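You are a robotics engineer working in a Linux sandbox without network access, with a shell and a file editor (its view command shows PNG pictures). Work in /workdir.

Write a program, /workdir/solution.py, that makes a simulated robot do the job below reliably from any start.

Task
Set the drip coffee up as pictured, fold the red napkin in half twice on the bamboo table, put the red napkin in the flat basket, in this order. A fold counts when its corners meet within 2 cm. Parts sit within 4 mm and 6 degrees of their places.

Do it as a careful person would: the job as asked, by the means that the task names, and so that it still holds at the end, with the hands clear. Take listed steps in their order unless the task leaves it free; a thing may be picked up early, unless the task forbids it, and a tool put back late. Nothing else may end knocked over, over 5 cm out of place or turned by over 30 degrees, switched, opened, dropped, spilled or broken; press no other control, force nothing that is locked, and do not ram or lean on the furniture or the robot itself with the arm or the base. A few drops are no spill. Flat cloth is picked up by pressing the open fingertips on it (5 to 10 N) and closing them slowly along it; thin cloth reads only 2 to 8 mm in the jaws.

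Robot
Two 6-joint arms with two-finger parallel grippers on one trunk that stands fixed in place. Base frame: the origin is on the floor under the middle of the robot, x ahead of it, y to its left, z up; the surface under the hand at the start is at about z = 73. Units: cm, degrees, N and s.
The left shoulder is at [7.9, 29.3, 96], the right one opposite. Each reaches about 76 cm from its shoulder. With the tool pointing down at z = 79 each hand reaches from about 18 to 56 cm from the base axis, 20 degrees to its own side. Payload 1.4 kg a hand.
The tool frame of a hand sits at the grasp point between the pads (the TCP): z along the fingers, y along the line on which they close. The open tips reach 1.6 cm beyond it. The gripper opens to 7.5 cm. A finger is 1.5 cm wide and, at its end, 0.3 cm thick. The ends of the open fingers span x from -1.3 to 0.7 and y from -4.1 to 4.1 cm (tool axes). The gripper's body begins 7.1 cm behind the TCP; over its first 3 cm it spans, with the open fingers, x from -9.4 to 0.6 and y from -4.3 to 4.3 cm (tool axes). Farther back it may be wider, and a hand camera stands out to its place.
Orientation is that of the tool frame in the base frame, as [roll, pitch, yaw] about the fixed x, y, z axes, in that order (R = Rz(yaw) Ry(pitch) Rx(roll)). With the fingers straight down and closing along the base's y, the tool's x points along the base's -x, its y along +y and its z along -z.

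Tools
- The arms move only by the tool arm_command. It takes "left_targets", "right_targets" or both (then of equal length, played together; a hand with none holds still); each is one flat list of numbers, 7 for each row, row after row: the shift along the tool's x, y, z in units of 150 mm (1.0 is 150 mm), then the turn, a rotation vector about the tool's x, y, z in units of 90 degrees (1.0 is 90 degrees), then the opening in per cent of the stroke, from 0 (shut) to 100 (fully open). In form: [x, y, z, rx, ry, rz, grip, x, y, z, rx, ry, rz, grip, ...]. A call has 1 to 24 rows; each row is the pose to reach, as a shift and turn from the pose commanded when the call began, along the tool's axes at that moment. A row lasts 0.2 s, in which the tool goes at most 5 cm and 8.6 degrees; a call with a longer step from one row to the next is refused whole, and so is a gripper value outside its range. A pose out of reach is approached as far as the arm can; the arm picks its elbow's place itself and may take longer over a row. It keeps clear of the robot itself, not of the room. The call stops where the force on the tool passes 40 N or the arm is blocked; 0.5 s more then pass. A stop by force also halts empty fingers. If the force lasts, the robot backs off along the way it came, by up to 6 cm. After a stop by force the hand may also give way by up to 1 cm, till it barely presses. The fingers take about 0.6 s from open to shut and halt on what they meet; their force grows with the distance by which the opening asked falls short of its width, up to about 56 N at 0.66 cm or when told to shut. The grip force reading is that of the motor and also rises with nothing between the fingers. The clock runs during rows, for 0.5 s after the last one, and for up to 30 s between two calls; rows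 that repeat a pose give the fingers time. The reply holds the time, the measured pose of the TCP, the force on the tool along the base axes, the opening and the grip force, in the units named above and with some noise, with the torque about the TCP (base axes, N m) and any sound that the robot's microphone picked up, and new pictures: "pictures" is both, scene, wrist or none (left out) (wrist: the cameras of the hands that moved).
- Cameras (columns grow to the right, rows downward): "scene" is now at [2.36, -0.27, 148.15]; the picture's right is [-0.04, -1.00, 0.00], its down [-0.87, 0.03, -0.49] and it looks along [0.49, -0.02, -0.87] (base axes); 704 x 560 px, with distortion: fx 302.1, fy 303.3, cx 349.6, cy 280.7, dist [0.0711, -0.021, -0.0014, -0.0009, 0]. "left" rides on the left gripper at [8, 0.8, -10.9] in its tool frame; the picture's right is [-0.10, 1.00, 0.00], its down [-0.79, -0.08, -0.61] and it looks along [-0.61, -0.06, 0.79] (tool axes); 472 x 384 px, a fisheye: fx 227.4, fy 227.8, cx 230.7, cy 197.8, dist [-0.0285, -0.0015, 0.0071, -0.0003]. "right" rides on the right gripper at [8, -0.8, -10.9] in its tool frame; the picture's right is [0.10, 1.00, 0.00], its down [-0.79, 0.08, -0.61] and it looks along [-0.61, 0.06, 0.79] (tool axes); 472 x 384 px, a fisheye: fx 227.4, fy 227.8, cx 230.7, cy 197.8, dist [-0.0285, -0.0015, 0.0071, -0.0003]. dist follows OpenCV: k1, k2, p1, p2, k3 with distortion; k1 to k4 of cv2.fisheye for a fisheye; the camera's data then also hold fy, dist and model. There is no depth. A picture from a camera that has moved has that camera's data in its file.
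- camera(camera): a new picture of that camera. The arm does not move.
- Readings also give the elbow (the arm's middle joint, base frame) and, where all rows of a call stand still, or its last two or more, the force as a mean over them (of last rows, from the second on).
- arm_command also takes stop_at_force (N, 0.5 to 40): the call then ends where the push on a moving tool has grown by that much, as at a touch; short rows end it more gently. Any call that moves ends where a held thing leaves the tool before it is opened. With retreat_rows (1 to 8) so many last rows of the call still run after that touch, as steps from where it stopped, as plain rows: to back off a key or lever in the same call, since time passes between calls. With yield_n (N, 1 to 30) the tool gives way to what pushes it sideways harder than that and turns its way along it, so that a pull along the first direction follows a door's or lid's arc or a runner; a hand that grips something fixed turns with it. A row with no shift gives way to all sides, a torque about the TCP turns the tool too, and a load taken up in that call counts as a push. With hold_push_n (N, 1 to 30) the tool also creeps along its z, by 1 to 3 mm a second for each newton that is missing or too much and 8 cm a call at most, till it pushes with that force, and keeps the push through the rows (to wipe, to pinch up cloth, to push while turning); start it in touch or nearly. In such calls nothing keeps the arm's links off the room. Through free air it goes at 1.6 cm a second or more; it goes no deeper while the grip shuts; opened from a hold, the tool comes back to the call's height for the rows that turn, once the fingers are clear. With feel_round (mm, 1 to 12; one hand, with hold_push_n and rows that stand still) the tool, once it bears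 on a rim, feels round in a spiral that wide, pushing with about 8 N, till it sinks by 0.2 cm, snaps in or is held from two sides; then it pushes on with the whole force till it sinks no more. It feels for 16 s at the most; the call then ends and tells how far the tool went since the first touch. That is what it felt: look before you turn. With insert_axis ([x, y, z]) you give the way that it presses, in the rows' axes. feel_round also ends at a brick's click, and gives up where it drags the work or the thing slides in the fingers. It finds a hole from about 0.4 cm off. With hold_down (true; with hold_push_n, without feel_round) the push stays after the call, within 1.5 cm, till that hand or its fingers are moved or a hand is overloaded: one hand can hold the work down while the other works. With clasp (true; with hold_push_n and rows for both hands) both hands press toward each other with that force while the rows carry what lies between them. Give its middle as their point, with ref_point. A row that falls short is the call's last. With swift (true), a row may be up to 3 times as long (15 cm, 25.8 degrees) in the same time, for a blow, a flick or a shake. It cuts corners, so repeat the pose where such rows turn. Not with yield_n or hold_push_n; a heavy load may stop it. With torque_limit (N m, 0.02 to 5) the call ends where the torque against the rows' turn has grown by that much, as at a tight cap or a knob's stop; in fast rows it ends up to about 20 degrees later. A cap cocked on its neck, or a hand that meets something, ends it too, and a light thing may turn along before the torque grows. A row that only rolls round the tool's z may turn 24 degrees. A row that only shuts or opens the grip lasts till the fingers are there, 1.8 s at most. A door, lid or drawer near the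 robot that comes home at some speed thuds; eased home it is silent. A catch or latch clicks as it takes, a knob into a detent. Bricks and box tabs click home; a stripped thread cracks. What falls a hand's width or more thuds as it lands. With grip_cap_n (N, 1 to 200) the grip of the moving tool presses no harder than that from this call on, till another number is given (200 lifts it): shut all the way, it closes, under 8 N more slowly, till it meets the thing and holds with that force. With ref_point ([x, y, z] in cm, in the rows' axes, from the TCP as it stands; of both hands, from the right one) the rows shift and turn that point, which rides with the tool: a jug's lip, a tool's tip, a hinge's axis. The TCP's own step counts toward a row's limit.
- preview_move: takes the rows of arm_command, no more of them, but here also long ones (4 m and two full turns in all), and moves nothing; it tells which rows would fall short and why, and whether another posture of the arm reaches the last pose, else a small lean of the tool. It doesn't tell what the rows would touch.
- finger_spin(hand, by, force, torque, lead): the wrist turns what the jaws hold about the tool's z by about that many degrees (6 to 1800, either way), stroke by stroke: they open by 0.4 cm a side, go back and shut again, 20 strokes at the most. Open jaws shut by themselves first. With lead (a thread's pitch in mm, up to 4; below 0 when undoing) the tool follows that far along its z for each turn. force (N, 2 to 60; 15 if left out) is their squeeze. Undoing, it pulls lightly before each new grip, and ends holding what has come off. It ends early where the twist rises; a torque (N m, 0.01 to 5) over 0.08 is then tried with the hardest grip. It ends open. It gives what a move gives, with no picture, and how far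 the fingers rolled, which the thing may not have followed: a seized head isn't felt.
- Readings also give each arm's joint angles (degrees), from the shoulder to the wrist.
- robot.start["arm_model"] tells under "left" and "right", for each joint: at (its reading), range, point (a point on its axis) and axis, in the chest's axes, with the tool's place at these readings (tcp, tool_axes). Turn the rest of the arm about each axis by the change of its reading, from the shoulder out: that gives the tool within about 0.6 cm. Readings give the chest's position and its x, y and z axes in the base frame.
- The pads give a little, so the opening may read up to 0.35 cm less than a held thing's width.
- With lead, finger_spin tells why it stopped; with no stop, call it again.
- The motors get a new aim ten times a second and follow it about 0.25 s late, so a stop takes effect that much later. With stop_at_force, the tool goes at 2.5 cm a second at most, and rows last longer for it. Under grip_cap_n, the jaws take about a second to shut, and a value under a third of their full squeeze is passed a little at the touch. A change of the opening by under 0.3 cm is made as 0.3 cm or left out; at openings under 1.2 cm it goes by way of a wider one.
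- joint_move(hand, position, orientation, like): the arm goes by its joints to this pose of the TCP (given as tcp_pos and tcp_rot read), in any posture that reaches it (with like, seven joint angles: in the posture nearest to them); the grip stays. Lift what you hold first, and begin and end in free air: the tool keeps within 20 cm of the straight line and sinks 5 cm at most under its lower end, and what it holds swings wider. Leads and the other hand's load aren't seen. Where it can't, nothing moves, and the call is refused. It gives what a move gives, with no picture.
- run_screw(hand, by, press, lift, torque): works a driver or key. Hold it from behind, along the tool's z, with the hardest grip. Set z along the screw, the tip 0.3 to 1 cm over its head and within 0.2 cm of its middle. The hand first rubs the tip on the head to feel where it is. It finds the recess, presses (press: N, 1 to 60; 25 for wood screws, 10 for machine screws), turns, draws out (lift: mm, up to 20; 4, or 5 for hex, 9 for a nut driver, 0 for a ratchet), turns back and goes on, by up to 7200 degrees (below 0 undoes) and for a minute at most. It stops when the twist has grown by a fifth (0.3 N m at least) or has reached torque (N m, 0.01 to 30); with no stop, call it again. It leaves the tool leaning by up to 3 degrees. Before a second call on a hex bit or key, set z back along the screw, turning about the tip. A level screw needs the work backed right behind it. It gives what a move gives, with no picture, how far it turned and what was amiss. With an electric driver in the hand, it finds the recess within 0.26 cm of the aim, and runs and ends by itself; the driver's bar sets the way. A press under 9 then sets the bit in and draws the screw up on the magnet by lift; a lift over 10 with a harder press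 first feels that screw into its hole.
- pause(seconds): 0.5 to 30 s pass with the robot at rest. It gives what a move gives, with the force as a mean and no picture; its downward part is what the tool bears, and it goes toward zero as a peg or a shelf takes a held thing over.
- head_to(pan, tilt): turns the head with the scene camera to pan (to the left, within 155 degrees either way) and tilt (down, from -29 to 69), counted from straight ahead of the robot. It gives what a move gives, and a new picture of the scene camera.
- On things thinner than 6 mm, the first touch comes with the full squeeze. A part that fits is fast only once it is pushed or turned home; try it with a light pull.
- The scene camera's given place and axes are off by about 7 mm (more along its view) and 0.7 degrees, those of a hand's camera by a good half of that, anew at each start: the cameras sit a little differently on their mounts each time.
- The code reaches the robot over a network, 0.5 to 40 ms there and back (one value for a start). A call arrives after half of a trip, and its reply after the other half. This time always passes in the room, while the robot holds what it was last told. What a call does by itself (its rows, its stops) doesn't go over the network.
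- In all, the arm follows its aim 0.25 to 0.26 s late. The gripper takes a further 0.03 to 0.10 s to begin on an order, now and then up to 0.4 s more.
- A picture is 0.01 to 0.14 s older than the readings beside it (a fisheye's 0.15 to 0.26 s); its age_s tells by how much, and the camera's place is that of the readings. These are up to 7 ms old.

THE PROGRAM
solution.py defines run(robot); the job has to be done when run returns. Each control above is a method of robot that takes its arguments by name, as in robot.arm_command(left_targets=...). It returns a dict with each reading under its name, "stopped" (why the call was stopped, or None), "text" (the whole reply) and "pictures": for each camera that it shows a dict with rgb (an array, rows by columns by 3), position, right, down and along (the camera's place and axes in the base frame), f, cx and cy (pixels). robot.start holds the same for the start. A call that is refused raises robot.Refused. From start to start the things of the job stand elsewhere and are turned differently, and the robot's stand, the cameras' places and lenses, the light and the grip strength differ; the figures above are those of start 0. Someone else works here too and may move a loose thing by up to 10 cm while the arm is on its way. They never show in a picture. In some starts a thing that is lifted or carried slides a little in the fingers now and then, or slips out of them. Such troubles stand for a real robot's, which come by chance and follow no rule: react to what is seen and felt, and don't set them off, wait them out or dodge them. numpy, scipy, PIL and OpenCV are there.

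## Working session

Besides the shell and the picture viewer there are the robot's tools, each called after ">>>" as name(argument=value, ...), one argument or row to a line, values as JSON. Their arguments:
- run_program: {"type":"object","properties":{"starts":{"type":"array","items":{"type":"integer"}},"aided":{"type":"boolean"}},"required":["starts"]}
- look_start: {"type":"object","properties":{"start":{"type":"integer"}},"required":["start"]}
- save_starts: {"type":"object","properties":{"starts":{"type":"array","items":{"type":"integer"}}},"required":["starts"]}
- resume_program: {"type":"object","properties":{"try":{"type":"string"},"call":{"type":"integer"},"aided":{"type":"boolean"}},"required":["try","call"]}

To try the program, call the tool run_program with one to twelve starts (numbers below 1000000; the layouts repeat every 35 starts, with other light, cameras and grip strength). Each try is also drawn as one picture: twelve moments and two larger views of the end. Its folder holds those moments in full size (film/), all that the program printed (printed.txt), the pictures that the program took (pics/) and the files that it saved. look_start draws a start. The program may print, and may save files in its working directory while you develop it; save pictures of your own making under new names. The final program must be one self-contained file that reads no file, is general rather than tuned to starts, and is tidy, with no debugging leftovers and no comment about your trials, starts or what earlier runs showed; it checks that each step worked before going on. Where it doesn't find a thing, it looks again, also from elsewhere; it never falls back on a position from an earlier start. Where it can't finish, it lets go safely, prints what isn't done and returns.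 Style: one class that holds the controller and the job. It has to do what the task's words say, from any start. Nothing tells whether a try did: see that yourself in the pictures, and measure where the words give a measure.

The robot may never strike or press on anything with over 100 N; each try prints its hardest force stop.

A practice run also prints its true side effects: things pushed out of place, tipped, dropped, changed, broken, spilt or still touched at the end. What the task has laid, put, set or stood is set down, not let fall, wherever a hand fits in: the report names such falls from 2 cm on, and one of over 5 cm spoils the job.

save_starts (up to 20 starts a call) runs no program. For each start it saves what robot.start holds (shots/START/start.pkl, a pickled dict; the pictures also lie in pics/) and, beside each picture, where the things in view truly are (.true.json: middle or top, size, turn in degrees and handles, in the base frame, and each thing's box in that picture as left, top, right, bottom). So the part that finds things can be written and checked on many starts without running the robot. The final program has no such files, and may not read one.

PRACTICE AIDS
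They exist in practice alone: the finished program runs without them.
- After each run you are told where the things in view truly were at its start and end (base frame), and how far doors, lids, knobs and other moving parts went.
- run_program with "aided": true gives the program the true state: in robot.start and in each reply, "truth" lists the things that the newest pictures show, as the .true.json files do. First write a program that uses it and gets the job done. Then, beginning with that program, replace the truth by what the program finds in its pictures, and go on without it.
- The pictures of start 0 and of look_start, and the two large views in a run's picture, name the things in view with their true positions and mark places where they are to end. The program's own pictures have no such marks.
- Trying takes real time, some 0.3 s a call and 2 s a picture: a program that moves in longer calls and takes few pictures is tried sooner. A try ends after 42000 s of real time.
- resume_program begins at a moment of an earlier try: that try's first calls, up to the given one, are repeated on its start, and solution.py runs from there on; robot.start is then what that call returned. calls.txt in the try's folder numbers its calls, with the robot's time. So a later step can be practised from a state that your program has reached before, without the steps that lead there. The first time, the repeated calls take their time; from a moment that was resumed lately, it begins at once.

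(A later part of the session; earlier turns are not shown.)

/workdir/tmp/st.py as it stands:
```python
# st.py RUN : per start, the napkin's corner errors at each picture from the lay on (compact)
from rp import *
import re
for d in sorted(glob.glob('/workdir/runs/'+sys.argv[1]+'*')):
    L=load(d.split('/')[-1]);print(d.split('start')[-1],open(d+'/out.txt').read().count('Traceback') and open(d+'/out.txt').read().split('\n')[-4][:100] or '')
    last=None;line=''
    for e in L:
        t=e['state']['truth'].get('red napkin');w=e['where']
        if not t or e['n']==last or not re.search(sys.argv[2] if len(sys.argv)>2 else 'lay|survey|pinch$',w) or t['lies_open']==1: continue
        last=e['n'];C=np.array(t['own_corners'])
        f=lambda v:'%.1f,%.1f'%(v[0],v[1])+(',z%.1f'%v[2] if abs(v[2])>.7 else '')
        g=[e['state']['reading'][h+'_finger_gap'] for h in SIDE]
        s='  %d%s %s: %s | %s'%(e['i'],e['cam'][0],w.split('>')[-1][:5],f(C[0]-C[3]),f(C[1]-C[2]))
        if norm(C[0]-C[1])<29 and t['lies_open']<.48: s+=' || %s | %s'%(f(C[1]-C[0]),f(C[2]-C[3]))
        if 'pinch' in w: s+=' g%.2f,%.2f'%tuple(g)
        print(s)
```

```bash
cd /workdir/tmp; python3 st.py 022 'release|survey'; grep -E 'corner|CHEAT|==' ../runs/022_*/out.txt | cut -c1-220
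```

```text
216 
  24l relea: -2.3,1.0,z0.9 | 0.1,0.1,z0.7
  26l relea: -2.3,1.0,z0.9 | 0.1,0.1,z0.7
  28s surve: -2.3,1.0,z0.9 | 0.1,0.1,z0.7
  51l relea: 3.5,9.3 | 0.8,1.3,z1.0 || 0.8,-1.2,z1.8 | 3.5,6.8,z0.8
  53l relea: 3.5,9.3 | 0.8,1.2,z1.0 || 0.8,-1.3,z1.8 | 3.5,6.8,z0.8
  55s surve: 3.5,9.3 | 0.8,1.2,z1.0 || 0.8,-1.3,z1.8 | 3.5,6.8,z0.8
  65r relea: -3.2,18.5 | 0.2,1.4 || -1.3,-0.6,z1.8 | -4.7,16.5,z1.8
  66r relea: -3.2,18.5 | 0.2,1.4 || -1.3,-0.6,z1.8 | -4.7,16.5,z1.8
  67s surve: -3.2,18.5 | 0.2,1.4 || -1.3,-0.6,z1.8 | -4.7,16.5,z1.8
219 
  24l relea: -1.3,-1.2,z2.0 | 2.0,-0.5
  26l relea: -1.3,-1.2,z2.0 | 2.0,-0.5
  28s surve: -1.3,-1.2,z2.0 | 2.0,-0.5
  51l relea: 1.4,4.7 | 1.5,-0.3 || 1.1,-1.3 | 1.0,3.7,z0.7
  53l relea: 1.4,4.7 | 1.5,-0.3 || 1.1,-1.3 | 1.0,3.7,z0.7
  55s surve: 1.4,4.7 | 1.5,-0.3 || 1.1,-1.3 | 1.0,3.7,z0.7
  65r relea: -3.6,-15.0 | -1.4,8.0,z0.8 || -2.0,2.2,z0.7 | -4.2,-20.8
  66r relea: -3.6,-15.0 | -1.4,8.0,z0.8 || -2.0,2.2,z0.7 | -4.2,-20.8
  67s surve: -3.6,-15.0 | -1.4,8.0,z0.8 || -2.0,2.2,z0.7 | -4.2,-20.8
222 
  24l relea: -0.4,-1.2,z1.2 | 2.2,-0.1
  26l relea: -0.4,-1.2,z1.2 | 2.2,-0.1
  28s surve: -0.4,-1.2,z1.2 | 2.2,-0.1
  51l relea: -0.2,0.0 | 1.7,-0.1,z-0.9 || 1.5,-1.3 | -0.4,-1.2,z1.5
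  53l relea: -0.2,0.0 | 1.7,-0.1,z-0.8 || 1.5,-1.3 | -0.4,-1.2,z1.4
  55s surve: -0.2,0.0 | 1.7,-0.1,z-0.8 || 1.5,-1.3 | -0.4,-1.2,z1.4
  65r relea: 2.8,0.9 | 1.7,-1.0,z-1.3 || 1.7,-1.5 | 2.8,0.4,z1.7
  66r relea: 2.8,0.9 | 1.7,-1.0,z-1.3 || 1.7,-1.5 | 2.8,0.4,z1.7
  67s surve: 2.8,0.9 | 1.7,-1.0,z-1.3 || 1.7,-1.5 | 2.8,0.4,z1.7
227 
  24l relea: -0.6,-1.0,z1.3 | 1.9,0.1
  26l relea: -0.6,-1.0,z1.3 | 1.9,0.1
  28s surve: -0.6,-1.0,z1.3 | 1.9,0.1
  51l relea: -2.6,2.2 | 0.3,0.7,z-0.7 || 3.7,-1.7,z0.7 | 0.8,-0.2,z1.4
  53l relea: -2.6,2.2 | 0.3,0.7,z-0.7 || 3.7,-1.7,z0.7 | 0.8,-0.2,z1.4
  55s surve: -2.6,2.2 | 0.3,0.7,z-0.7 || 3.7,-1.7,z0.7 | 0.8,-0.2,z1.4
  65r relea: -0.7,1.8 | 0.4,0.1,z-0.9 || -0.1,-2.4,z0.7 | -1.2,-0.7,z1.6
  66r relea: -0.7,1.8 | 0.4,0.1,z-0.9 || -0.1,-2.4,z0.7 | -1.2,-0.7,z1.6
  67s surve: -0.7,1.8 | 0.4,0.1,z-0.9 || -0.1,-2.4,z0.7 | -1.2,-0.7,z1.6
233 
  24l relea: -1.3,-0.2,z1.8 | 1.6,-1.2
  26l relea: -1.3,-0.2,z1.8 | 1.6,-1.2
  28s surve: -1.3,-0.2,z1.8 | 1.6,-1.2
  51l relea: 4.7,3.6 | 0.0,-0.7 || -1.1,0.1,z1.1 | 3.6,4.4,z1.1
  53l relea: 4.7,3.6 | 0.0,-0.7 || -1.1,0.1,z1.1 | 3.6,4.4,z1.1
  55s surve: 4.7,3.6 | 0.0,-0.7 || -1.1,0.1,z1.1 | 3.6,4.4,z1.1
  65r relea: 0.0,-1.9 | 1.4,0.2 || -5.5,3.6 | -6.9,1.5
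  66r relea: 0.0,-1.9 | 1.4,0.2 || -5.5,3.6 | -6.9,1.5
  67s surve: 0.0,-1.9 | 1.4,0.2 || -5.5,3.6 | -6.9,1.5
243 
  24l relea: -0.5,-1.5,z1.4 | 2.0,-0.3
  26l relea: -0.5,-1.5,z1.4 | 2.0,-0.3
  28s surve: -0.5,-1.5,z1.4 | 2.0,-0.3
  51l relea: 0.8,0.5 | 0.5,1.3 || 3.4,2.1,z1.9 | 3.7,1.3,z1.4
  53l relea: 0.8,0.5 | 0.6,1.2,z0.7 || 3.3,2.0,z1.7 | 3.5,1.3,z1.0
  55s surve: 0.8,0.5 | 0.6,1.2,z0.7 || 3.3,2.0,z1.7 | 3.5,1.3,z1.0
  65r relea: 5.3,-14.8,z-1.6 | -20.3,10.8 || -9.7,23.8 | 15.9,-1.8,z-2.0
  66r relea: 5.3,-14.8,z-1.6 | -20.3,10.8 || -9.7,23.8 | 15.9,-1.8,z-2.0
  67s surve: 5.3,-14.8,z-1.6 | -20.3,10.8 || -9.7,23.8 | 15.9,-1.8,z-2.0
../runs/022_start216/out.txt:    corner 0 moved [-0.19  0.03] err [ 1.75 -0.55] of 0
../runs/022_start216/out.txt:    corner 0 moved [ 0.2 -0.4] err [ 1.95 -0.95] of 0
../runs/022_start216/out.txt:    corner 0 moved [0.  0.2] err [ 1.95 -0.75] of 0
../runs/022_start216/out.txt:== pinch done (array([ 1.01, -0.03, -0.01]), np.float64(0.0), np.float64(1.0))
../runs/022_start216/out.txt:    corner 1 moved [-0.58  0.98] err [ 1.35 -0.45] of 1
../runs/022_start216/out.txt:    corner 1 moved [-0.  -0.2] err [ 1.35 -0.64] of 1
../runs/022_start216/out.txt:    corner 1 moved [ 0.2 -0. ] err [ 1.55 -0.64] of 1
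../runs/022_start216/out.txt:== pinch done (array([ 1.04,  0.49, -0.16]), np.float64(0.0), np.float64(10.0))
../runs/022_start216/out.txt:    corner 0 moved [0. 0.] err [ 0.95 -1.23] of 3
../runs/022_start216/out.txt:    CHEAT
../runs/022_start216/out.txt:    corner 1 moved [0. 0.] err [ 1.74 -2.08] of 2
../runs/022_start216/out.txt:    CHEAT
../runs/022_start216/out.txt:    corner 0 moved [0. 0.] err [0.  0.1] of 3
../runs/022_start216/out.txt:    corner 1 moved [0. 0.] err [0. 0.] of 2
../runs/022_start216/out.txt:    corner 0 moved [0. 0.] err [0.  0.1] of 3
../runs/022_start216/out.txt:    corner 1 moved [0. 0.] err [0. 0.] of 2
../runs/022_start216/out.txt:== release done (array([ 1.04,  0.49, -0.16]), np.float64(0.0), np.float64(10.0))
../runs/022_start216/out.txt:    corner 0 moved [-0.19 -0.12] err [ 1.91 -0.62] of 1
../runs/022_start216/out.txt:    corner 0 moved [-0.2 -0.4] err [ 1.71 -1.02] of 1
../runs/022_start216/out.txt:    corner 0 moved [0.2 0.4] err [ 1.9  -0.63] of 1
../runs/022_start216/out.txt:== pinch done (array([1.17, 0.29, 0.15]), np.float64(0.0), np.float64(10.0))
../runs/022_start216/out.txt:    corner 1 moved [-1.48 -0.4 ] err [  3.52 -13.5 ] of 2
../runs/022_start216/out.txt:    corner 1 moved [ 0.18 -0.2 ] err [  3.71 -13.7 ] of 2
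../runs/022_start216/out.txt:    corner 1 moved [ 0. -0.] err [  3.71 -13.71] of 2
../runs/022_start216/out.txt:== pinch done (array([ 0.93, -0.23, -0.12]), np.float64(0.0), np.float64(10.0))
../runs/022_start216/out.txt:    corner 0 moved [0. 0.] err [ 0.04 -3.65] of 0
../runs/022_start216/out.txt:    CHEAT
../runs/022_start216/out.txt:    corner 1 moved [0. 0.] err [ 8.12 -8.71] of 3
../runs/022_start216/out.txt:    corner 0 moved [0. 0.] err [0. 0.] of 0
../runs/022_start216/out.txt:    corner 1 moved [0.98 1.42] err [ 9.11 -7.2 ] of 3
../runs/022_start216/out.txt:    corner 0 moved [0. 0.] err [0. 0.] of 0
../runs/022_start216/out.txt:    corner 1 moved [0.21 0.01] err [ 9.41 -6.98] of 3
../runs/022_start216/out.txt:== release done (array([ 0.93, -0.23, -0.12]), np.float64(0.0), np.float64(10.0))
../runs/022_start216/out.txt:    corner 0 moved [-0.18  0.51] err [ 0.92 -0.89] of 0
../runs/022_start216/out.txt:    corner 0 moved [-0.2   0.01] err [ 0.72 -0.88] of 0
../runs/022_start216/out.txt:    corner 0 moved [-0.  0.] err [ 0.72 -0.88] of 0
../runs/022_start216/out.txt:== pinch done (array([1.43, 0.12, 0.1 ]), np.float64(0.0), np.float64(10.0))
../runs/022_start216/out.txt:== release done (array([1.43, 0.12, 0.1 ]), np.float64(0.0), np.float64(10.0))
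../runs/022_start219/out.txt:    corner 0 moved [ 0.11 -0.07] err [0.07 0.57] of 0
../runs/022_start219/out.txt:    corner 0 moved [ 0. -0.] err [0.07 0.57] of 0
../runs/022_start219/out.txt:    corner 0 moved [ 0. -0.] err [0.07 0.57] of 0
../runs/022_start219/out.txt:== pinch done (array([0.96, 0.14, 0.19]), np.float64(0.0), np.float64(1.0))
../runs/022_start219/out.txt:    corner 1 moved [-0.49  0.72] err [-0.26  0.47] of 1
../runs/022_start219/out.txt:    corner 1 moved [ 0.2 -0.4] err [-0.07  0.07] of 1
../runs/022_start219/out.txt:    corner 1 moved [ 0. -0.] err [-0.07  0.07] of 1
../runs/022_start219/out.txt:== pinch done (array([ 1.22,  0.24, -0.08]), np.float64(0.0), np.float64(10.0))
../runs/022_start219/out.txt:    corner 0 moved [0. 0.] err [-1.25  0.78] of 3
../runs/022_start219/out.txt:    CHEAT
../runs/022_start219/out.txt:    corner 1 moved [0. 0.] err [-0.56  0.24] of 2
../runs/022_start219/out.txt:    corner 0 moved [0. 0.] err [-0.1  0.3] of 3
../runs/022_start219/out.txt:    corner 1 moved [0. 0.] err [-0.36 -0.06] of 2
../runs/022_start219/out.txt:    corner 0 moved [-0.52 -0.3 ] err [-0.62 -0.  ] of 3
../runs/022_start219/out.txt:    corner 1 moved [0.16 0.24] err [-0.2   0.18] of 2
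../runs/022_start219/out.txt:== release done (array([ 1.22,  0.24, -0.08]), np.float64(0.0), np.float64(10.0))
../runs/022_start219/out.txt:    corner 0 moved [-0.39  0.29] err [0.01 0.09] of 2
../runs/022_start219/out.txt:    corner 0 moved [-0.  0.] err [0.   0.09] of 2
../runs/022_start219/out.txt:    corner 0 moved [-0. -0.] err [0.   0.09] of 2
../runs/022_start219/out.txt:== pinch done (array([ 1.15, -0.02,  0.19]), np.float64(0.0), np.float64(10.0))
../runs/022_start219/out.txt:    corner 1 moved [-1.48 -0.2 ] err [  0.92 -12.8 ] of 1
../runs/022_start219/out.txt:    corner 1 moved [-0.01 -0.2 ] err [  0.9 -13. ] of 1
../runs/022_start219/out.txt:    corner 1 moved [-0. -0.] err [  0.9 -13. ] of 1
../runs/022_start219/out.txt:== pinch done (array([ 1.19, -0.26,  0.1 ]), np.float64(3.0), np.float64(16.0))
../runs/022_start219/out.txt:    corner 0 moved [0. 0.] err [-1.36 -0.67] of 0
../runs/022_start219/out.txt:    CHEAT
../runs/022_start219/out.txt:    corner 1 moved [0. 0.] err [ 5.03 -9.23] of 3
../runs/022_start219/out.txt:    corner 0 moved [0. 0.] err [0. 0.] of 0
../runs/022_start219/out.txt:    corner 1 moved [0. 0.] err [ 4.93 -9.23] of 3
../runs/022_start219/out.txt:    corner 0 moved [0. 0.] err [0. 0.] of 0
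../runs/022_start219/out.txt:    corner 1 moved [0. 0.] err [ 5.03 -9.23] of 3
../runs/022_start219/out.txt:== release done (array([ 1.19, -0.26,  0.1 ]), np.float64(3.0), np.float64(16.0))
../runs/022_start219/out.txt:    corner 0 moved [-0.6   0.29] err [-0.6  -0.21] of 0
../runs/022_start219/out.txt:    corner 0 moved [-0.21  0.  ] err [-0.8 -0.2] of 0
../runs/022_start219/out.txt:    corner 0 moved [0.2 0.6] err [-0.6  0.4] of 0
../runs/022_start219/out.txt:== pinch done (array([1.47, 0.23, 0.29]), np.float64(0.0), np.float64(10.0))
../runs/022_start219/out.txt:== release done (array([1.47, 0.23, 0.29]), np.float64(0.0), np.float64(10.0))
../runs/022_start222/out.txt:    corner 0 moved [ 1.48 -0.16] err [0.35 0.35] of 0
../runs/022_start222/out.txt:    corner 0 moved [ 0.21 -0.2 ] err [0.56 0.15] of 0
../runs/022_start222/out.txt:    corner 0 moved [ 0. -0.] err [0.56 0.15] of 0
../runs/022_start222/out.txt:== pinch done (array([0.85, 0.1 , 0.22]), np.float64(0.0), np.float64(1.0))
../runs/022_start222/out.txt:    corner 1 moved [-0.31  0.58] err [-0.36  0.25] of 1
../runs/022_start222/out.txt:    corner 1 moved [-0.  0.] err [-0.36  0.26] of 1
../runs/022_start222/out.txt:    corner 1 moved [ 0.2 -0.2] err [-0.16  0.06] of 1
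../runs/022_start222/out.txt:== pinch done (array([ 0.93,  0.35, -0.12]), np.float64(0.0), np.float64(10.0))
../runs/022_start222/out.txt:    corner 0 moved [0. 0.] err [1.75 1.46] of 3
../runs/022_start222/out.txt:    CHEAT
../runs/022_start222/out.txt:    corner 1 moved [0. 0.] err [1.04 3.62] of 2
../runs/022_start222/out.txt:    CHEAT
../runs/022_start222/out.txt:    corner 0 moved [0.65 0.2 ] err [0.55 0.4 ] of 3
../runs/022_start222/out.txt:    corner 1 moved [0. 0.] err [ 0.2 -0.3] of 2
../runs/022_start222/out.txt:    corner 0 moved [ 0.01 -0.2 ] err [0.55 0.2 ] of 3
../runs/022_start222/out.txt:    corner 1 moved [-0.02  0.25] err [ 0.18 -0.05] of 2
../runs/022_start222/out.txt:== release done (array([ 0.93,  0.35, -0.12]), np.float64(0.0), np.float64(10.0))
../runs/022_start222/out.txt:    corner 0 moved [-0.2   0.46] err [0.4  0.36] of 2
../runs/022_start222/out.txt:    corner 0 moved [-0.  0.] err [0.4  0.36] of 2
../runs/022_start222/out.txt:    corner 0 moved [0.2 0. ] err [0.6  0.36] of 2
../runs/022_start222/out.txt:== pinch done (array([1.24, 0.04, 0.35]), np.float64(0.0), np.float64(10.0))
../runs/022_start222/out.txt:    corner 1 moved [-2.86  0.79] err [  2.84 -11.91] of 2
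../runs/022_start222/out.txt:    corner 1 moved [ 0.37 -0.2 ] err [  3.21 -12.11] of 2
../runs/022_start222/out.txt:    corner 1 moved [-0.2 -0. ] err [  3.01 -12.11] of 2
../runs/022_start222/out.txt:== pinch done (array([ 1.2 , -0.53,  0.19]), np.float64(-3.0), np.float64(22.0))
../runs/022_start222/out.txt:    corner 0 moved [0. 0.] err [-0.31 -1.15] of 3
../runs/022_start222/out.txt:    corner 1 moved [0. 0.] err [  5.57 -14.02] of 0
../runs/022_start222/out.txt:    corner 0 moved [0. 0.] err [-0.41 -1.15] of 3
../runs/022_start222/out.txt:    corner 1 moved [0. 0.] err [  5.57 -14.02] of 0
../runs/022_start222/out.txt:    corner 0 moved [-0.69  1.01] err [-1.1  -0.14] of 3
../runs/022_start222/out.txt:    corner 1 moved [0. 0.] err [  5.57 -14.02] of 0
../runs/022_start222/out.txt:== release done (array([ 1.2 , -0.53,  0.19]), np.float64(-3.0), np.float64(22.0))
../runs/022_start222/out.txt:    corner 0 moved [-0.61  0.85] err [-1.21  0.35] of 0
../runs/022_start222/out.txt:    corner 0 moved [-0.21  0.01] err [-1.41  0.36] of 0
../runs/022_start222/out.txt:    corner 0 moved [-0.   0.2] err [-1.41  0.56] of 0
../runs/022_start222/out.txt:== pinch done (array([1.41, 0.12, 0.62]), np.float64(0.0), np.float64(10.0))
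../runs/022_start222/out.txt:== release done (array([1.41, 0.12, 0.62]), np.float64(0.0), np.float64(10.0))
../runs/022_start227/out.txt:    corner 0 moved [-0.22  0.01] err [ 0.85 -0.24] of 0
../runs/022_start227/out.txt:    corner 0 moved [-0.4 -0.2] err [ 0.45 -0.44] of 0
../runs/022_start227/out.txt:    corner 0 moved [-0. -0.] err [ 0.45 -0.45] of 0
../runs/022_start227/out.txt:== pinch done (array([ 0.95,  0.08, -0.12]), np.float64(0.0), np.float64(1.0))
../runs/022_start227/out.txt:    corner 1 moved [-0.95  0.75] err [ 0.65 -0.54] of 1
../runs/022_start227/out.txt:    corner 1 moved [-0.  0.] err [ 0.65 -0.54] of 1
../runs/022_start227/out.txt:    corner 1 moved [-0.  0.] err [ 0.65 -0.54] of 1
../runs/022_start227/out.txt:== pinch done (array([ 1.06,  0.24, -0.16]), np.float64(0.0), np.float64(10.0))
../runs/022_start227/out.txt:    corner 0 moved [0. 0.] err [-0.59 -0.2 ] of 3
../runs/022_start227/out.txt:    corner 1 moved [0. 0.] err [-0.27  0.04] of 2
../runs/022_start227/out.txt:    corner 0 moved [ 0.44 -0.39] err [-0.15 -0.59] of 3
../runs/022_start227/out.txt:    corner 1 moved [0. 0.] err [-0.27 -0.06] of 2
../runs/022_start227/out.txt:    corner 0 moved [ 0.2 -0. ] err [ 0.05 -0.49] of 3
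../runs/022_start227/out.txt:    corner 1 moved [ 0.56 -0.29] err [ 0.29 -0.35] of 2
../runs/022_start227/out.txt:== release done (array([ 1.06,  0.24, -0.16]), np.float64(0.0), np.float64(10.0))
../runs/022_start227/out.txt:    corner 0 moved [-0.4   0.05] err [ 0.3  -0.35] of 2
../runs/022_start227/out.txt:    corner 0 moved [-0.2 -0.2] err [ 0.09 -0.55] of 2
../runs/022_start227/out.txt:    corner 0 moved [-0. -0.] err [ 0.09 -0.55] of 2
../runs/022_start227/out.txt:== pinch done (array([1.28, 0.01, 0.1 ]), np.float64(0.0), np.float64(10.0))
../runs/022_start227/out.txt:    corner 1 moved [-1.25 -0.6 ] err [  4.75 -12.6 ] of 2
../runs/022_start227/out.txt:    corner 1 moved [-0.21 -0.01] err [  4.54 -12.61] of 2
../runs/022_start227/out.txt:    corner 1 moved [-0. -0.] err [  4.54 -12.71] of 2
../runs/022_start227/out.txt:== pinch done (array([ 0.82, -0.13,  0.06]), np.float64(0.0), np.float64(10.0))
../runs/022_start227/out.txt:    corner 0 moved [0. 0.] err [-1.63  0.4 ] of 3
../runs/022_start227/out.txt:    CHEAT
../runs/022_start227/out.txt:    corner 1 moved [0. 0.] err [  5.55 -11.78] of 3
../runs/022_start227/out.txt:    corner 0 moved [0. 0.] err [0. 0.] of 3
../runs/022_start227/out.txt:    corner 1 moved [0. 0.] err [  5.55 -11.78] of 3
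../runs/022_start227/out.txt:    corner 0 moved [0. 0.] err [0. 0.] of 3
../runs/022_start227/out.txt:    corner 1 moved [0. 0.] err [  5.55 -11.78] of 3
../runs/022_start227/out.txt:== release done (array([ 0.82, -0.13,  0.06]), np.float64(0.0), np.float64(10.0))
../runs/022_start227/out.txt:    corner 0 moved [-0.02  0.29] err [ 0.38 -0.01] of 0
../runs/022_start227/out.txt:    corner 0 moved [-0.4 -0.2] err [-0.02 -0.21] of 0
../runs/022_start227/out.txt:    corner 0 moved [-0. -0.] err [-0.03 -0.21] of 0
../runs/022_start227/out.txt:== pinch done (array([1.6 , 0.66, 0.68]), np.float64(0.0), np.float64(16.0))
../runs/022_start227/out.txt:== release done (array([1.6 , 0.66, 0.68]), np.float64(0.0), np.float64(16.0))
../runs/022_start233/out.txt:    corner 0 moved [-0.29 -0.02] err [-0.35 -0.45] of 0
../runs/022_start233/out.txt:    corner 0 moved [-0.4  0.2] err [-0.75 -0.25] of 0
../runs/022_start233/out.txt:    corner 0 moved [-0.  0.] err [-0.76 -0.25] of 0
../runs/022_start233/out.txt:== pinch done (array([ 1.47, -0.04, -0.18]), np.float64(0.0), np.float64(1.0))
../runs/022_start233/out.txt:    corner 1 moved [-0.45  0.32] err [-0.14 -0.55] of 1
../runs/022_start233/out.txt:    corner 1 moved [0.2 0. ] err [ 0.05 -0.55] of 1
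../runs/022_start233/out.txt:    corner 1 moved [-0.2  0.2] err [-0.14 -0.35] of 1
../runs/022_start233/out.txt:== pinch done (array([ 1.31,  0.14, -0.07]), np.float64(0.0), np.float64(10.0))
../runs/022_start233/out.txt:    corner 0 moved [0. 0.] err [1.74 0.05] of 3
../runs/022_start233/out.txt:    CHEAT
../runs/022_start233/out.txt:    corner 1 moved [0. 0.] err [1.24 2.91] of 2
../runs/022_start233/out.txt:    CHEAT
../runs/022_start233/out.txt:    corner 0 moved [-0.51 -0.11] err [-0.51  0.19] of 3
../runs/022_start233/out.txt:    corner 1 moved [0. 0.] err [ 0.1 -0.3] of 2
../runs/022_start233/out.txt:    corner 0 moved [-0.2 -0. ] err [-0.82  0.19] of 3
../runs/022_start233/out.txt:    corner 1 moved [-0.6   0.18] err [-0.5  -0.12] of 2
../runs/022_start233/out.txt:== release done (array([ 1.31,  0.14, -0.07]), np.float64(0.0), np.float64(10.0))
../runs/022_start233/out.txt:    corner 0 moved [-0.19 -0.11] err [-0.19 -0.61] of 2
../runs/022_start233/out.txt:    corner 0 moved [-0.2 -0. ] err [-0.39 -0.61] of 2
../runs/022_start233/out.txt:    corner 0 moved [-0.2 -0.2] err [-0.59 -0.81] of 2
../runs/022_start233/out.txt:== pinch done (array([ 1.37, -0.05,  0.23]), np.float64(0.0), np.float64(10.0))
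../runs/022_start233/out.txt:    corner 1 moved [-1.08 -0.59] err [  0.82 -12.19] of 1
../runs/022_start233/out.txt:    corner 1 moved [-0.01 -0.01] err [  0.81 -12.2 ] of 1
../runs/022_start233/out.txt:    corner 1 moved [ 0.4 -0.2] err [  1.21 -12.4 ] of 1
../runs/022_start233/out.txt:== pinch done (array([ 0.93, -0.12,  0.05]), np.float64(0.0), np.float64(10.0))
../runs/022_start233/out.txt:    corner 0 moved [0. 0.] err [-5.75  1.12] of 0
../runs/022_start233/out.txt:    CHEAT
../runs/022_start233/out.txt:    corner 1 moved [0. 0.] err [ 2.04 -5.25] of 3
../runs/022_start233/out.txt:    CHEAT
../runs/022_start233/out.txt:    corner 0 moved [0. 0.] err [-2.8 -0.9] of 0
../runs/022_start233/out.txt:    corner 1 moved [0. 0.] err [-1.3 -4. ] of 3
../runs/022_start233/out.txt:    corner 0 moved [0. 0.] err [-2.8 -0.9] of 0
../runs/022_start233/out.txt:    corner 1 moved [0. 0.] err [-1.3 -4. ] of 3
../runs/022_start233/out.txt:== release done (array([ 0.93, -0.12,  0.05]), np.float64(0.0), np.float64(10.0))
../runs/022_start233/out.txt:    corner 0 moved [-0.28  0.78] err [-1.48  1.48] of 0
../runs/022_start233/out.txt:    corner 0 moved [-0.    0.01] err [-1.48  1.49] of 0
../runs/022_start233/out.txt:    corner 0 moved [0.2 0.2] err [-1.28  1.69] of 0
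../runs/022_start233/out.txt:== pinch done (array([1.46, 0.05, 0.58]), np.float64(0.0), np.float64(10.0))
../runs/022_start233/out.txt:== release done (array([1.46, 0.05, 0.58]), np.float64(0.0), np.float64(10.0))
../runs/022_start243/out.txt:    corner 0 moved [ 0.03 -0.3 ] err [-0.35  1.15] of 0
../runs/022_start243/out.txt:    corner 0 moved [-0.4 -0.2] err [-0.75  0.95] of 0
../runs/022_start243/out.txt:    corner 0 moved [-0.2 -0. ] err [-0.95  0.95] of 0
../runs/022_start243/out.txt:== pinch done (array([ 0.94, -0.06, -0.28]), np.float64(0.0), np.float64(1.0))
../runs/022_start243/out.txt:    corner 1 moved [-0.91  0.24] err [-0.25  0.65] of 1
../runs/022_start243/out.txt:    corner 1 moved [-0.  0.] err [-0.25  0.66] of 1
../runs/022_start243/out.txt:    corner 1 moved [-0.  0.] err [-0.25  0.66] of 1
../runs/022_start243/out.txt:== pinch done (array([ 1.07,  0.27, -0.06]), np.float64(0.0), np.float64(10.0))
../runs/022_start243/out.txt:    corner 0 moved [0. 0.] err [-2.95  0.76] of 3
../runs/022_start243/out.txt:    CHEAT
../runs/022_start243/out.txt:    corner 1 moved [0. 0.] err [-1.46 -1.99] of 2
../runs/022_start243/out.txt:    CHEAT
../runs/022_start243/out.txt:    corner 0 moved [-0.8   0.99] err [-0.8   0.99] of 3
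../runs/022_start243/out.txt:    corner 1 moved [0. 0.] err [0. 0.] of 2
../runs/022_start243/out.txt:    corner 0 moved [-0.01  0.  ] err [-0.8  1. ] of 3
../runs/022_start243/out.txt:    corner 1 moved [-0.88  0.39] err [-0.88  0.39] of 2
../runs/022_start243/out.txt:== release done (array([ 1.07,  0.27, -0.06]), np.float64(0.0), np.float64(10.0))
../runs/022_start243/out.txt:    corner 0 moved [-0.39  0.09] err [-0.69  0.39] of 2
../runs/022_start243/out.txt:    corner 0 moved [-0.  -0.4] err [-0.69 -0.01] of 2
../runs/022_start243/out.txt:    corner 0 moved [-0. -0.] err [-0.69 -0.01] of 2
../runs/022_start243/out.txt:== pinch done (array([1.91, 0.1 , 0.24]), np.float64(0.0), np.float64(10.0))
../runs/022_start243/out.txt:    corner 1 moved [-0.89  0.01] err [ -0.39 -11.89] of 2
../runs/022_start243/out.txt:    corner 1 moved [ 0.39 -0.4 ] err [  0.01 -12.3 ] of 2
../runs/022_start243/out.txt:    corner 1 moved [-0.2 -0. ] err [ -0.19 -12.3 ] of 2
../runs/022_start243/out.txt:== pinch done (array([1.62, 0.  , 0.11]), np.float64(0.0), np.float64(7.0))
../runs/022_start243/out.txt:    corner 0 moved [0. 0.] err [0.75 4.71] of 0
../runs/022_start243/out.txt:    CHEAT
../runs/022_start243/out.txt:    corner 1 moved [ 2.77 -1.74] err [  8.31 -10.59] of 0
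../runs/022_start243/out.txt:    corner 0 moved [0. 0.] err [0.3 0.6] of 0
../runs/022_start243/out.txt:    corner 1 moved [0.26 0.6 ] err [ 8.86 -9.39] of 0
../runs/022_start243/out.txt:    corner 0 moved [0. 0.] err [0.4 0.6] of 0
../runs/022_start243/out.txt:    corner 1 moved [0.2  0.01] err [ 9.17 -9.39] of 0
../runs/022_start243/out.txt:== release done (array([1.62, 0.  , 0.11]), np.float64(0.0), np.float64(7.0))
../runs/022_start243/out.txt:    corner 0 moved [-0.64  0.42] err [-0.94  1.12] of 3
../runs/022_start243/out.txt:    corner 0 moved [-0.   0.2] err [-0.94  1.32] of 3
../runs/022_start243/out.txt:    corner 0 moved [-0.2 -0.4] err [-1.14  0.92] of 3
../runs/022_start243/out.txt:== pinch done (array([1.44, 0.41, 0.4 ]), np.float64(0.0), np.float64(10.0))
../runs/022_start243/out.txt:== release done (array([1.44, 0.41, 0.4 ]), np.float64(0.0), np.float64(10.0))
```

```bash
cd /workdir/tmp; cat ov2.py; cat ov3.py; cat st.py; cat dbg.py; ls ../runs/022_start227 ../runs/022_start227/film; cat ../runs/022_start227/printed.txt | tail -30 | cut -c1-400
```

```text
# ov2.py cols scale run:obs,obs ... 
from rp import *
ims=[];sc=float(sys.argv[2])
for spec in sys.argv[3:]:
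  run,obs=spec.split(':');L=load(run.replace('_','_start'))
  for a in obs.split(','):
    e=L[int(a)];p=pic(e);im=p['rgb'][...,::-1]
    if e['cam']=='scene':
        u=project(p,carry(invert(camera_pose(p)),e['state']['truth']['red napkin']['centre']))
        im=cv2.resize(cv2.getRectSubPix(np.ascontiguousarray(im),(140,90),tuple(u)),(280,180),interpolation=cv2.INTER_CUBIC)
    else: im=im[50:266,68:404][::-1,::-1];im=cv2.resize(im,(280,180),interpolation=cv2.INTER_AREA) if sc<=1 else im
    im=cv2.resize(im,(int(280*sc),int(180*sc)),interpolation=cv2.INTER_CUBIC);cv2.putText(im,run[4:]+':'+a+e['cam'][0],(3,14),0,.5,(0,0,0),2);ims.append(im)
cv2.imwrite('/workdir/tmp/a.png',mont(ims,int(sys.argv[1])))
# ov3.py cols run:obs,obs ...  zoom on the fingertips
from rp import *
ims=[]
for spec in sys.argv[2:]:
  run,obs=spec.split(':');L=load(run.replace('_','_start'))
  for a in obs.split(','):
    e=L[int(a)];p=pic(e);im=p['rgb'][...,::-1][::-1,::-1]
    im=cv2.resize(np.ascontiguousarray(im[165:275,160:325]),(264,176),interpolation=cv2.INTER_CUBIC);cv2.putText(im,run[4:]+':'+a+e['cam'][0],(3,14),0,.5,(0,255,255),2);ims.append(im)
cv2.imwrite('/workdir/tmp/a.png',mont(ims,int(sys.argv[1])))
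# st.py RUN : per start, the napkin's corner errors at each picture from the lay on (compact)
from rp import *
import re
for d in sorted(glob.glob('/workdir/runs/'+sys.argv[1]+'*')):
    L=load(d.split('/')[-1]);print(d.split('start')[-1],open(d+'/out.txt').read().count('Traceback') and open(d+'/out.txt').read().split('\n')[-4][:100] or '')
    last=None;line=''
    for e in L:
        t=e['state']['truth'].get('red napkin');w=e['where']
        if not t or e['n']==last or not re.search(sys.argv[2] if len(sys.argv)>2 else 'lay|survey|pinch$',w) or t['lies_open']==1: continue
        last=e['n'];C=np.array(t['own_corners'])
        f=lambda v:'%.1f,%.1f'%(v[0],v[1])+(',z%.1f'%v[2] if abs(v[2])>.7 else '')
        g=[e['state']['reading'][h+'_finger_gap'] for h in SIDE]
        s='  %d%s %s: %s | %s'%(e['i'],e['cam'][0],w.split('>')[-1][:5],f(C[0]-C[3]),f(C[1]-C[2]))
        if norm(C[0]-C[1])<29 and t['lies_open']<.48: s+=' || %s | %s'%(f(C[1]-C[0]),f(C[2]-C[3]))
        if 'pinch' in w: s+=' g%.2f,%.2f'%tuple(g)
        print(s)


# ======== DEBUG WRAPPER (development only)
import pickle, time, sys, traceback, copy
np.set_printoptions(precision=2, suppress=True, linewidth=220)
NM = {'server': 'coffee server', 'basket': 'flat basket', 'phin': 'phin cup', 'tea': 'small tea cup', 'pot': 'milk pot', 'lid': 'phin lid', 'press': 'phin press', 'tumbler': 'small tumbler'}
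_fit = fit_edges
SHARES = []
def fit_edges(*a):
    r = _fit(*a); SHARES.append(r[1]); return r
class Dbg(Job):
    def __init__(s, robot):
        s.f = open('out.txt', 'w'); s.pk = open('log.pkl', 'wb'); s.truth = {}; s.n = 0; s.nobs = 0; s.t0 = time.time()
        Job.__init__(s, robot); s.take_truth(robot.start)
    def P(s, *a): print(*a, file=s.f, flush=True)
    def take_truth(s, r):
        for t in r.get('truth') or []: s.truth[t['name']] = t
    def where(s): return '>'.join(f.name for f in traceback.extract_stack() if f.name in Job.__dict__ and f.name not in ('run', 'note', 'play', 'glide', 'attempt', 'place', 'step', 'observe', 'go'))[-40:]
    def state(s): return copy.deepcopy({k: v for k, v in s.__dict__.items() if k not in ('robot', 'f', 'pk', 'pictures', 'reading')} | {'reading': {k: v for k, v in s.reading.items() if k not in ('pictures', 'text')}})
    def note(s, r):
        s.n += 1; s.take_truth(r); Job.note(s, r)
    def play(s, rows, look=False, **o):
        try: return Job.play(s, rows, look, **o)
        finally: s.report(rows)
    def report(s, rows):
        r = s.reading
        for h in rows:
            s.P('#%d t%.0f w%.0f' % (s.n, r['clock'], time.time() - s.t0), s.where(), h[0], len(rows[h]), s.tool(h)[:3, 3], 'lag', (s.read(h) - s.aim[h])[:3, 3], 'F', r[h + '_force'], 'gap', r[h + '_finger_gap'], r[h + '_finger_force'], (r['stopped'] or ''.join(str(v) for k, v in r.items() if 'out of reach' in k))[:90])
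    def see(s, c, name):
        k = len(SHARES); r = Job.see(s, c, name)
        if SHARES[k:]: s.line += ' %s%s%s' % (name[:3], {True: ':', False: '!', None: '?'}[r], '/'.join('%d' % (100 * v) for v in SHARES[k:]))
        return r
    def observe(s, c, p):
        pickle.dump(dict(i=s.nobs, n=s.n, where=s.where(), cam=c, pic={k: v for k, v in p.items() if k != 'rgb'}, png=cv2.imencode('.png', p['rgb'])[1], state=s.state()), s.pk); s.pk.flush()
        s.line = ''; r = Job.observe(s, c, p); extra = ''
        for name in STACKING:
            if name in s.anchor and name not in s.placed and all(n in s.anchor for n in supports(name)):
                d = s.pose(name)[:3, 3] - seat(name, s.poses())[:3, 3]; extra = ' | %s off %s tilt %.1f' % (name, d, s.off_seat(name)[2])
                sup = STACKING[name][0]
                if NM[name] in s.truth and NM[sup] in s.truth:
                    def mid(n): return carry(s.pose(n), [0, 0, {'server': .95}.get(n) or max(b[2] for b in BODIES[n]) / 2])
                    extra += ' ERR %s ttilt %s' % (mid(name) - mid(sup) - np.subtract(s.truth[NM[name]]['centre'], s.truth[NM[sup]]['centre']), s.truth[NM[name]].get('tilt'))
                break
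        s.P('  obs%d' % s.nobs, c[0], s.line, extra); s.nobs += 1
        return r
def run(robot):
    j = Dbg(robot); import builtins
    def pr(*a, **k):
        if 'file' not in k: j.P('>>', *a)
        else: builtins.print(*a, **k)
    globals()['print'] = pr
    try: j.run()
    except Exception:
        j.P(traceback.format_exc()); print(traceback.format_exc()[-100:])
    j.P('END', j.n, time.process_time())
../runs/022_start227:
calls.txt
film
film.png
log.pkl
out.txt
pics
printed.txt
solution.py

../runs/022_start227/film:
00_0s.png
01_11s.png
02_33s.png
03_49s.png
04_74s.png
05_93s.png
06_106s.png
07_133s.png
08_163s.png
09_189s.png
10_224s.png
11_245s.png
```

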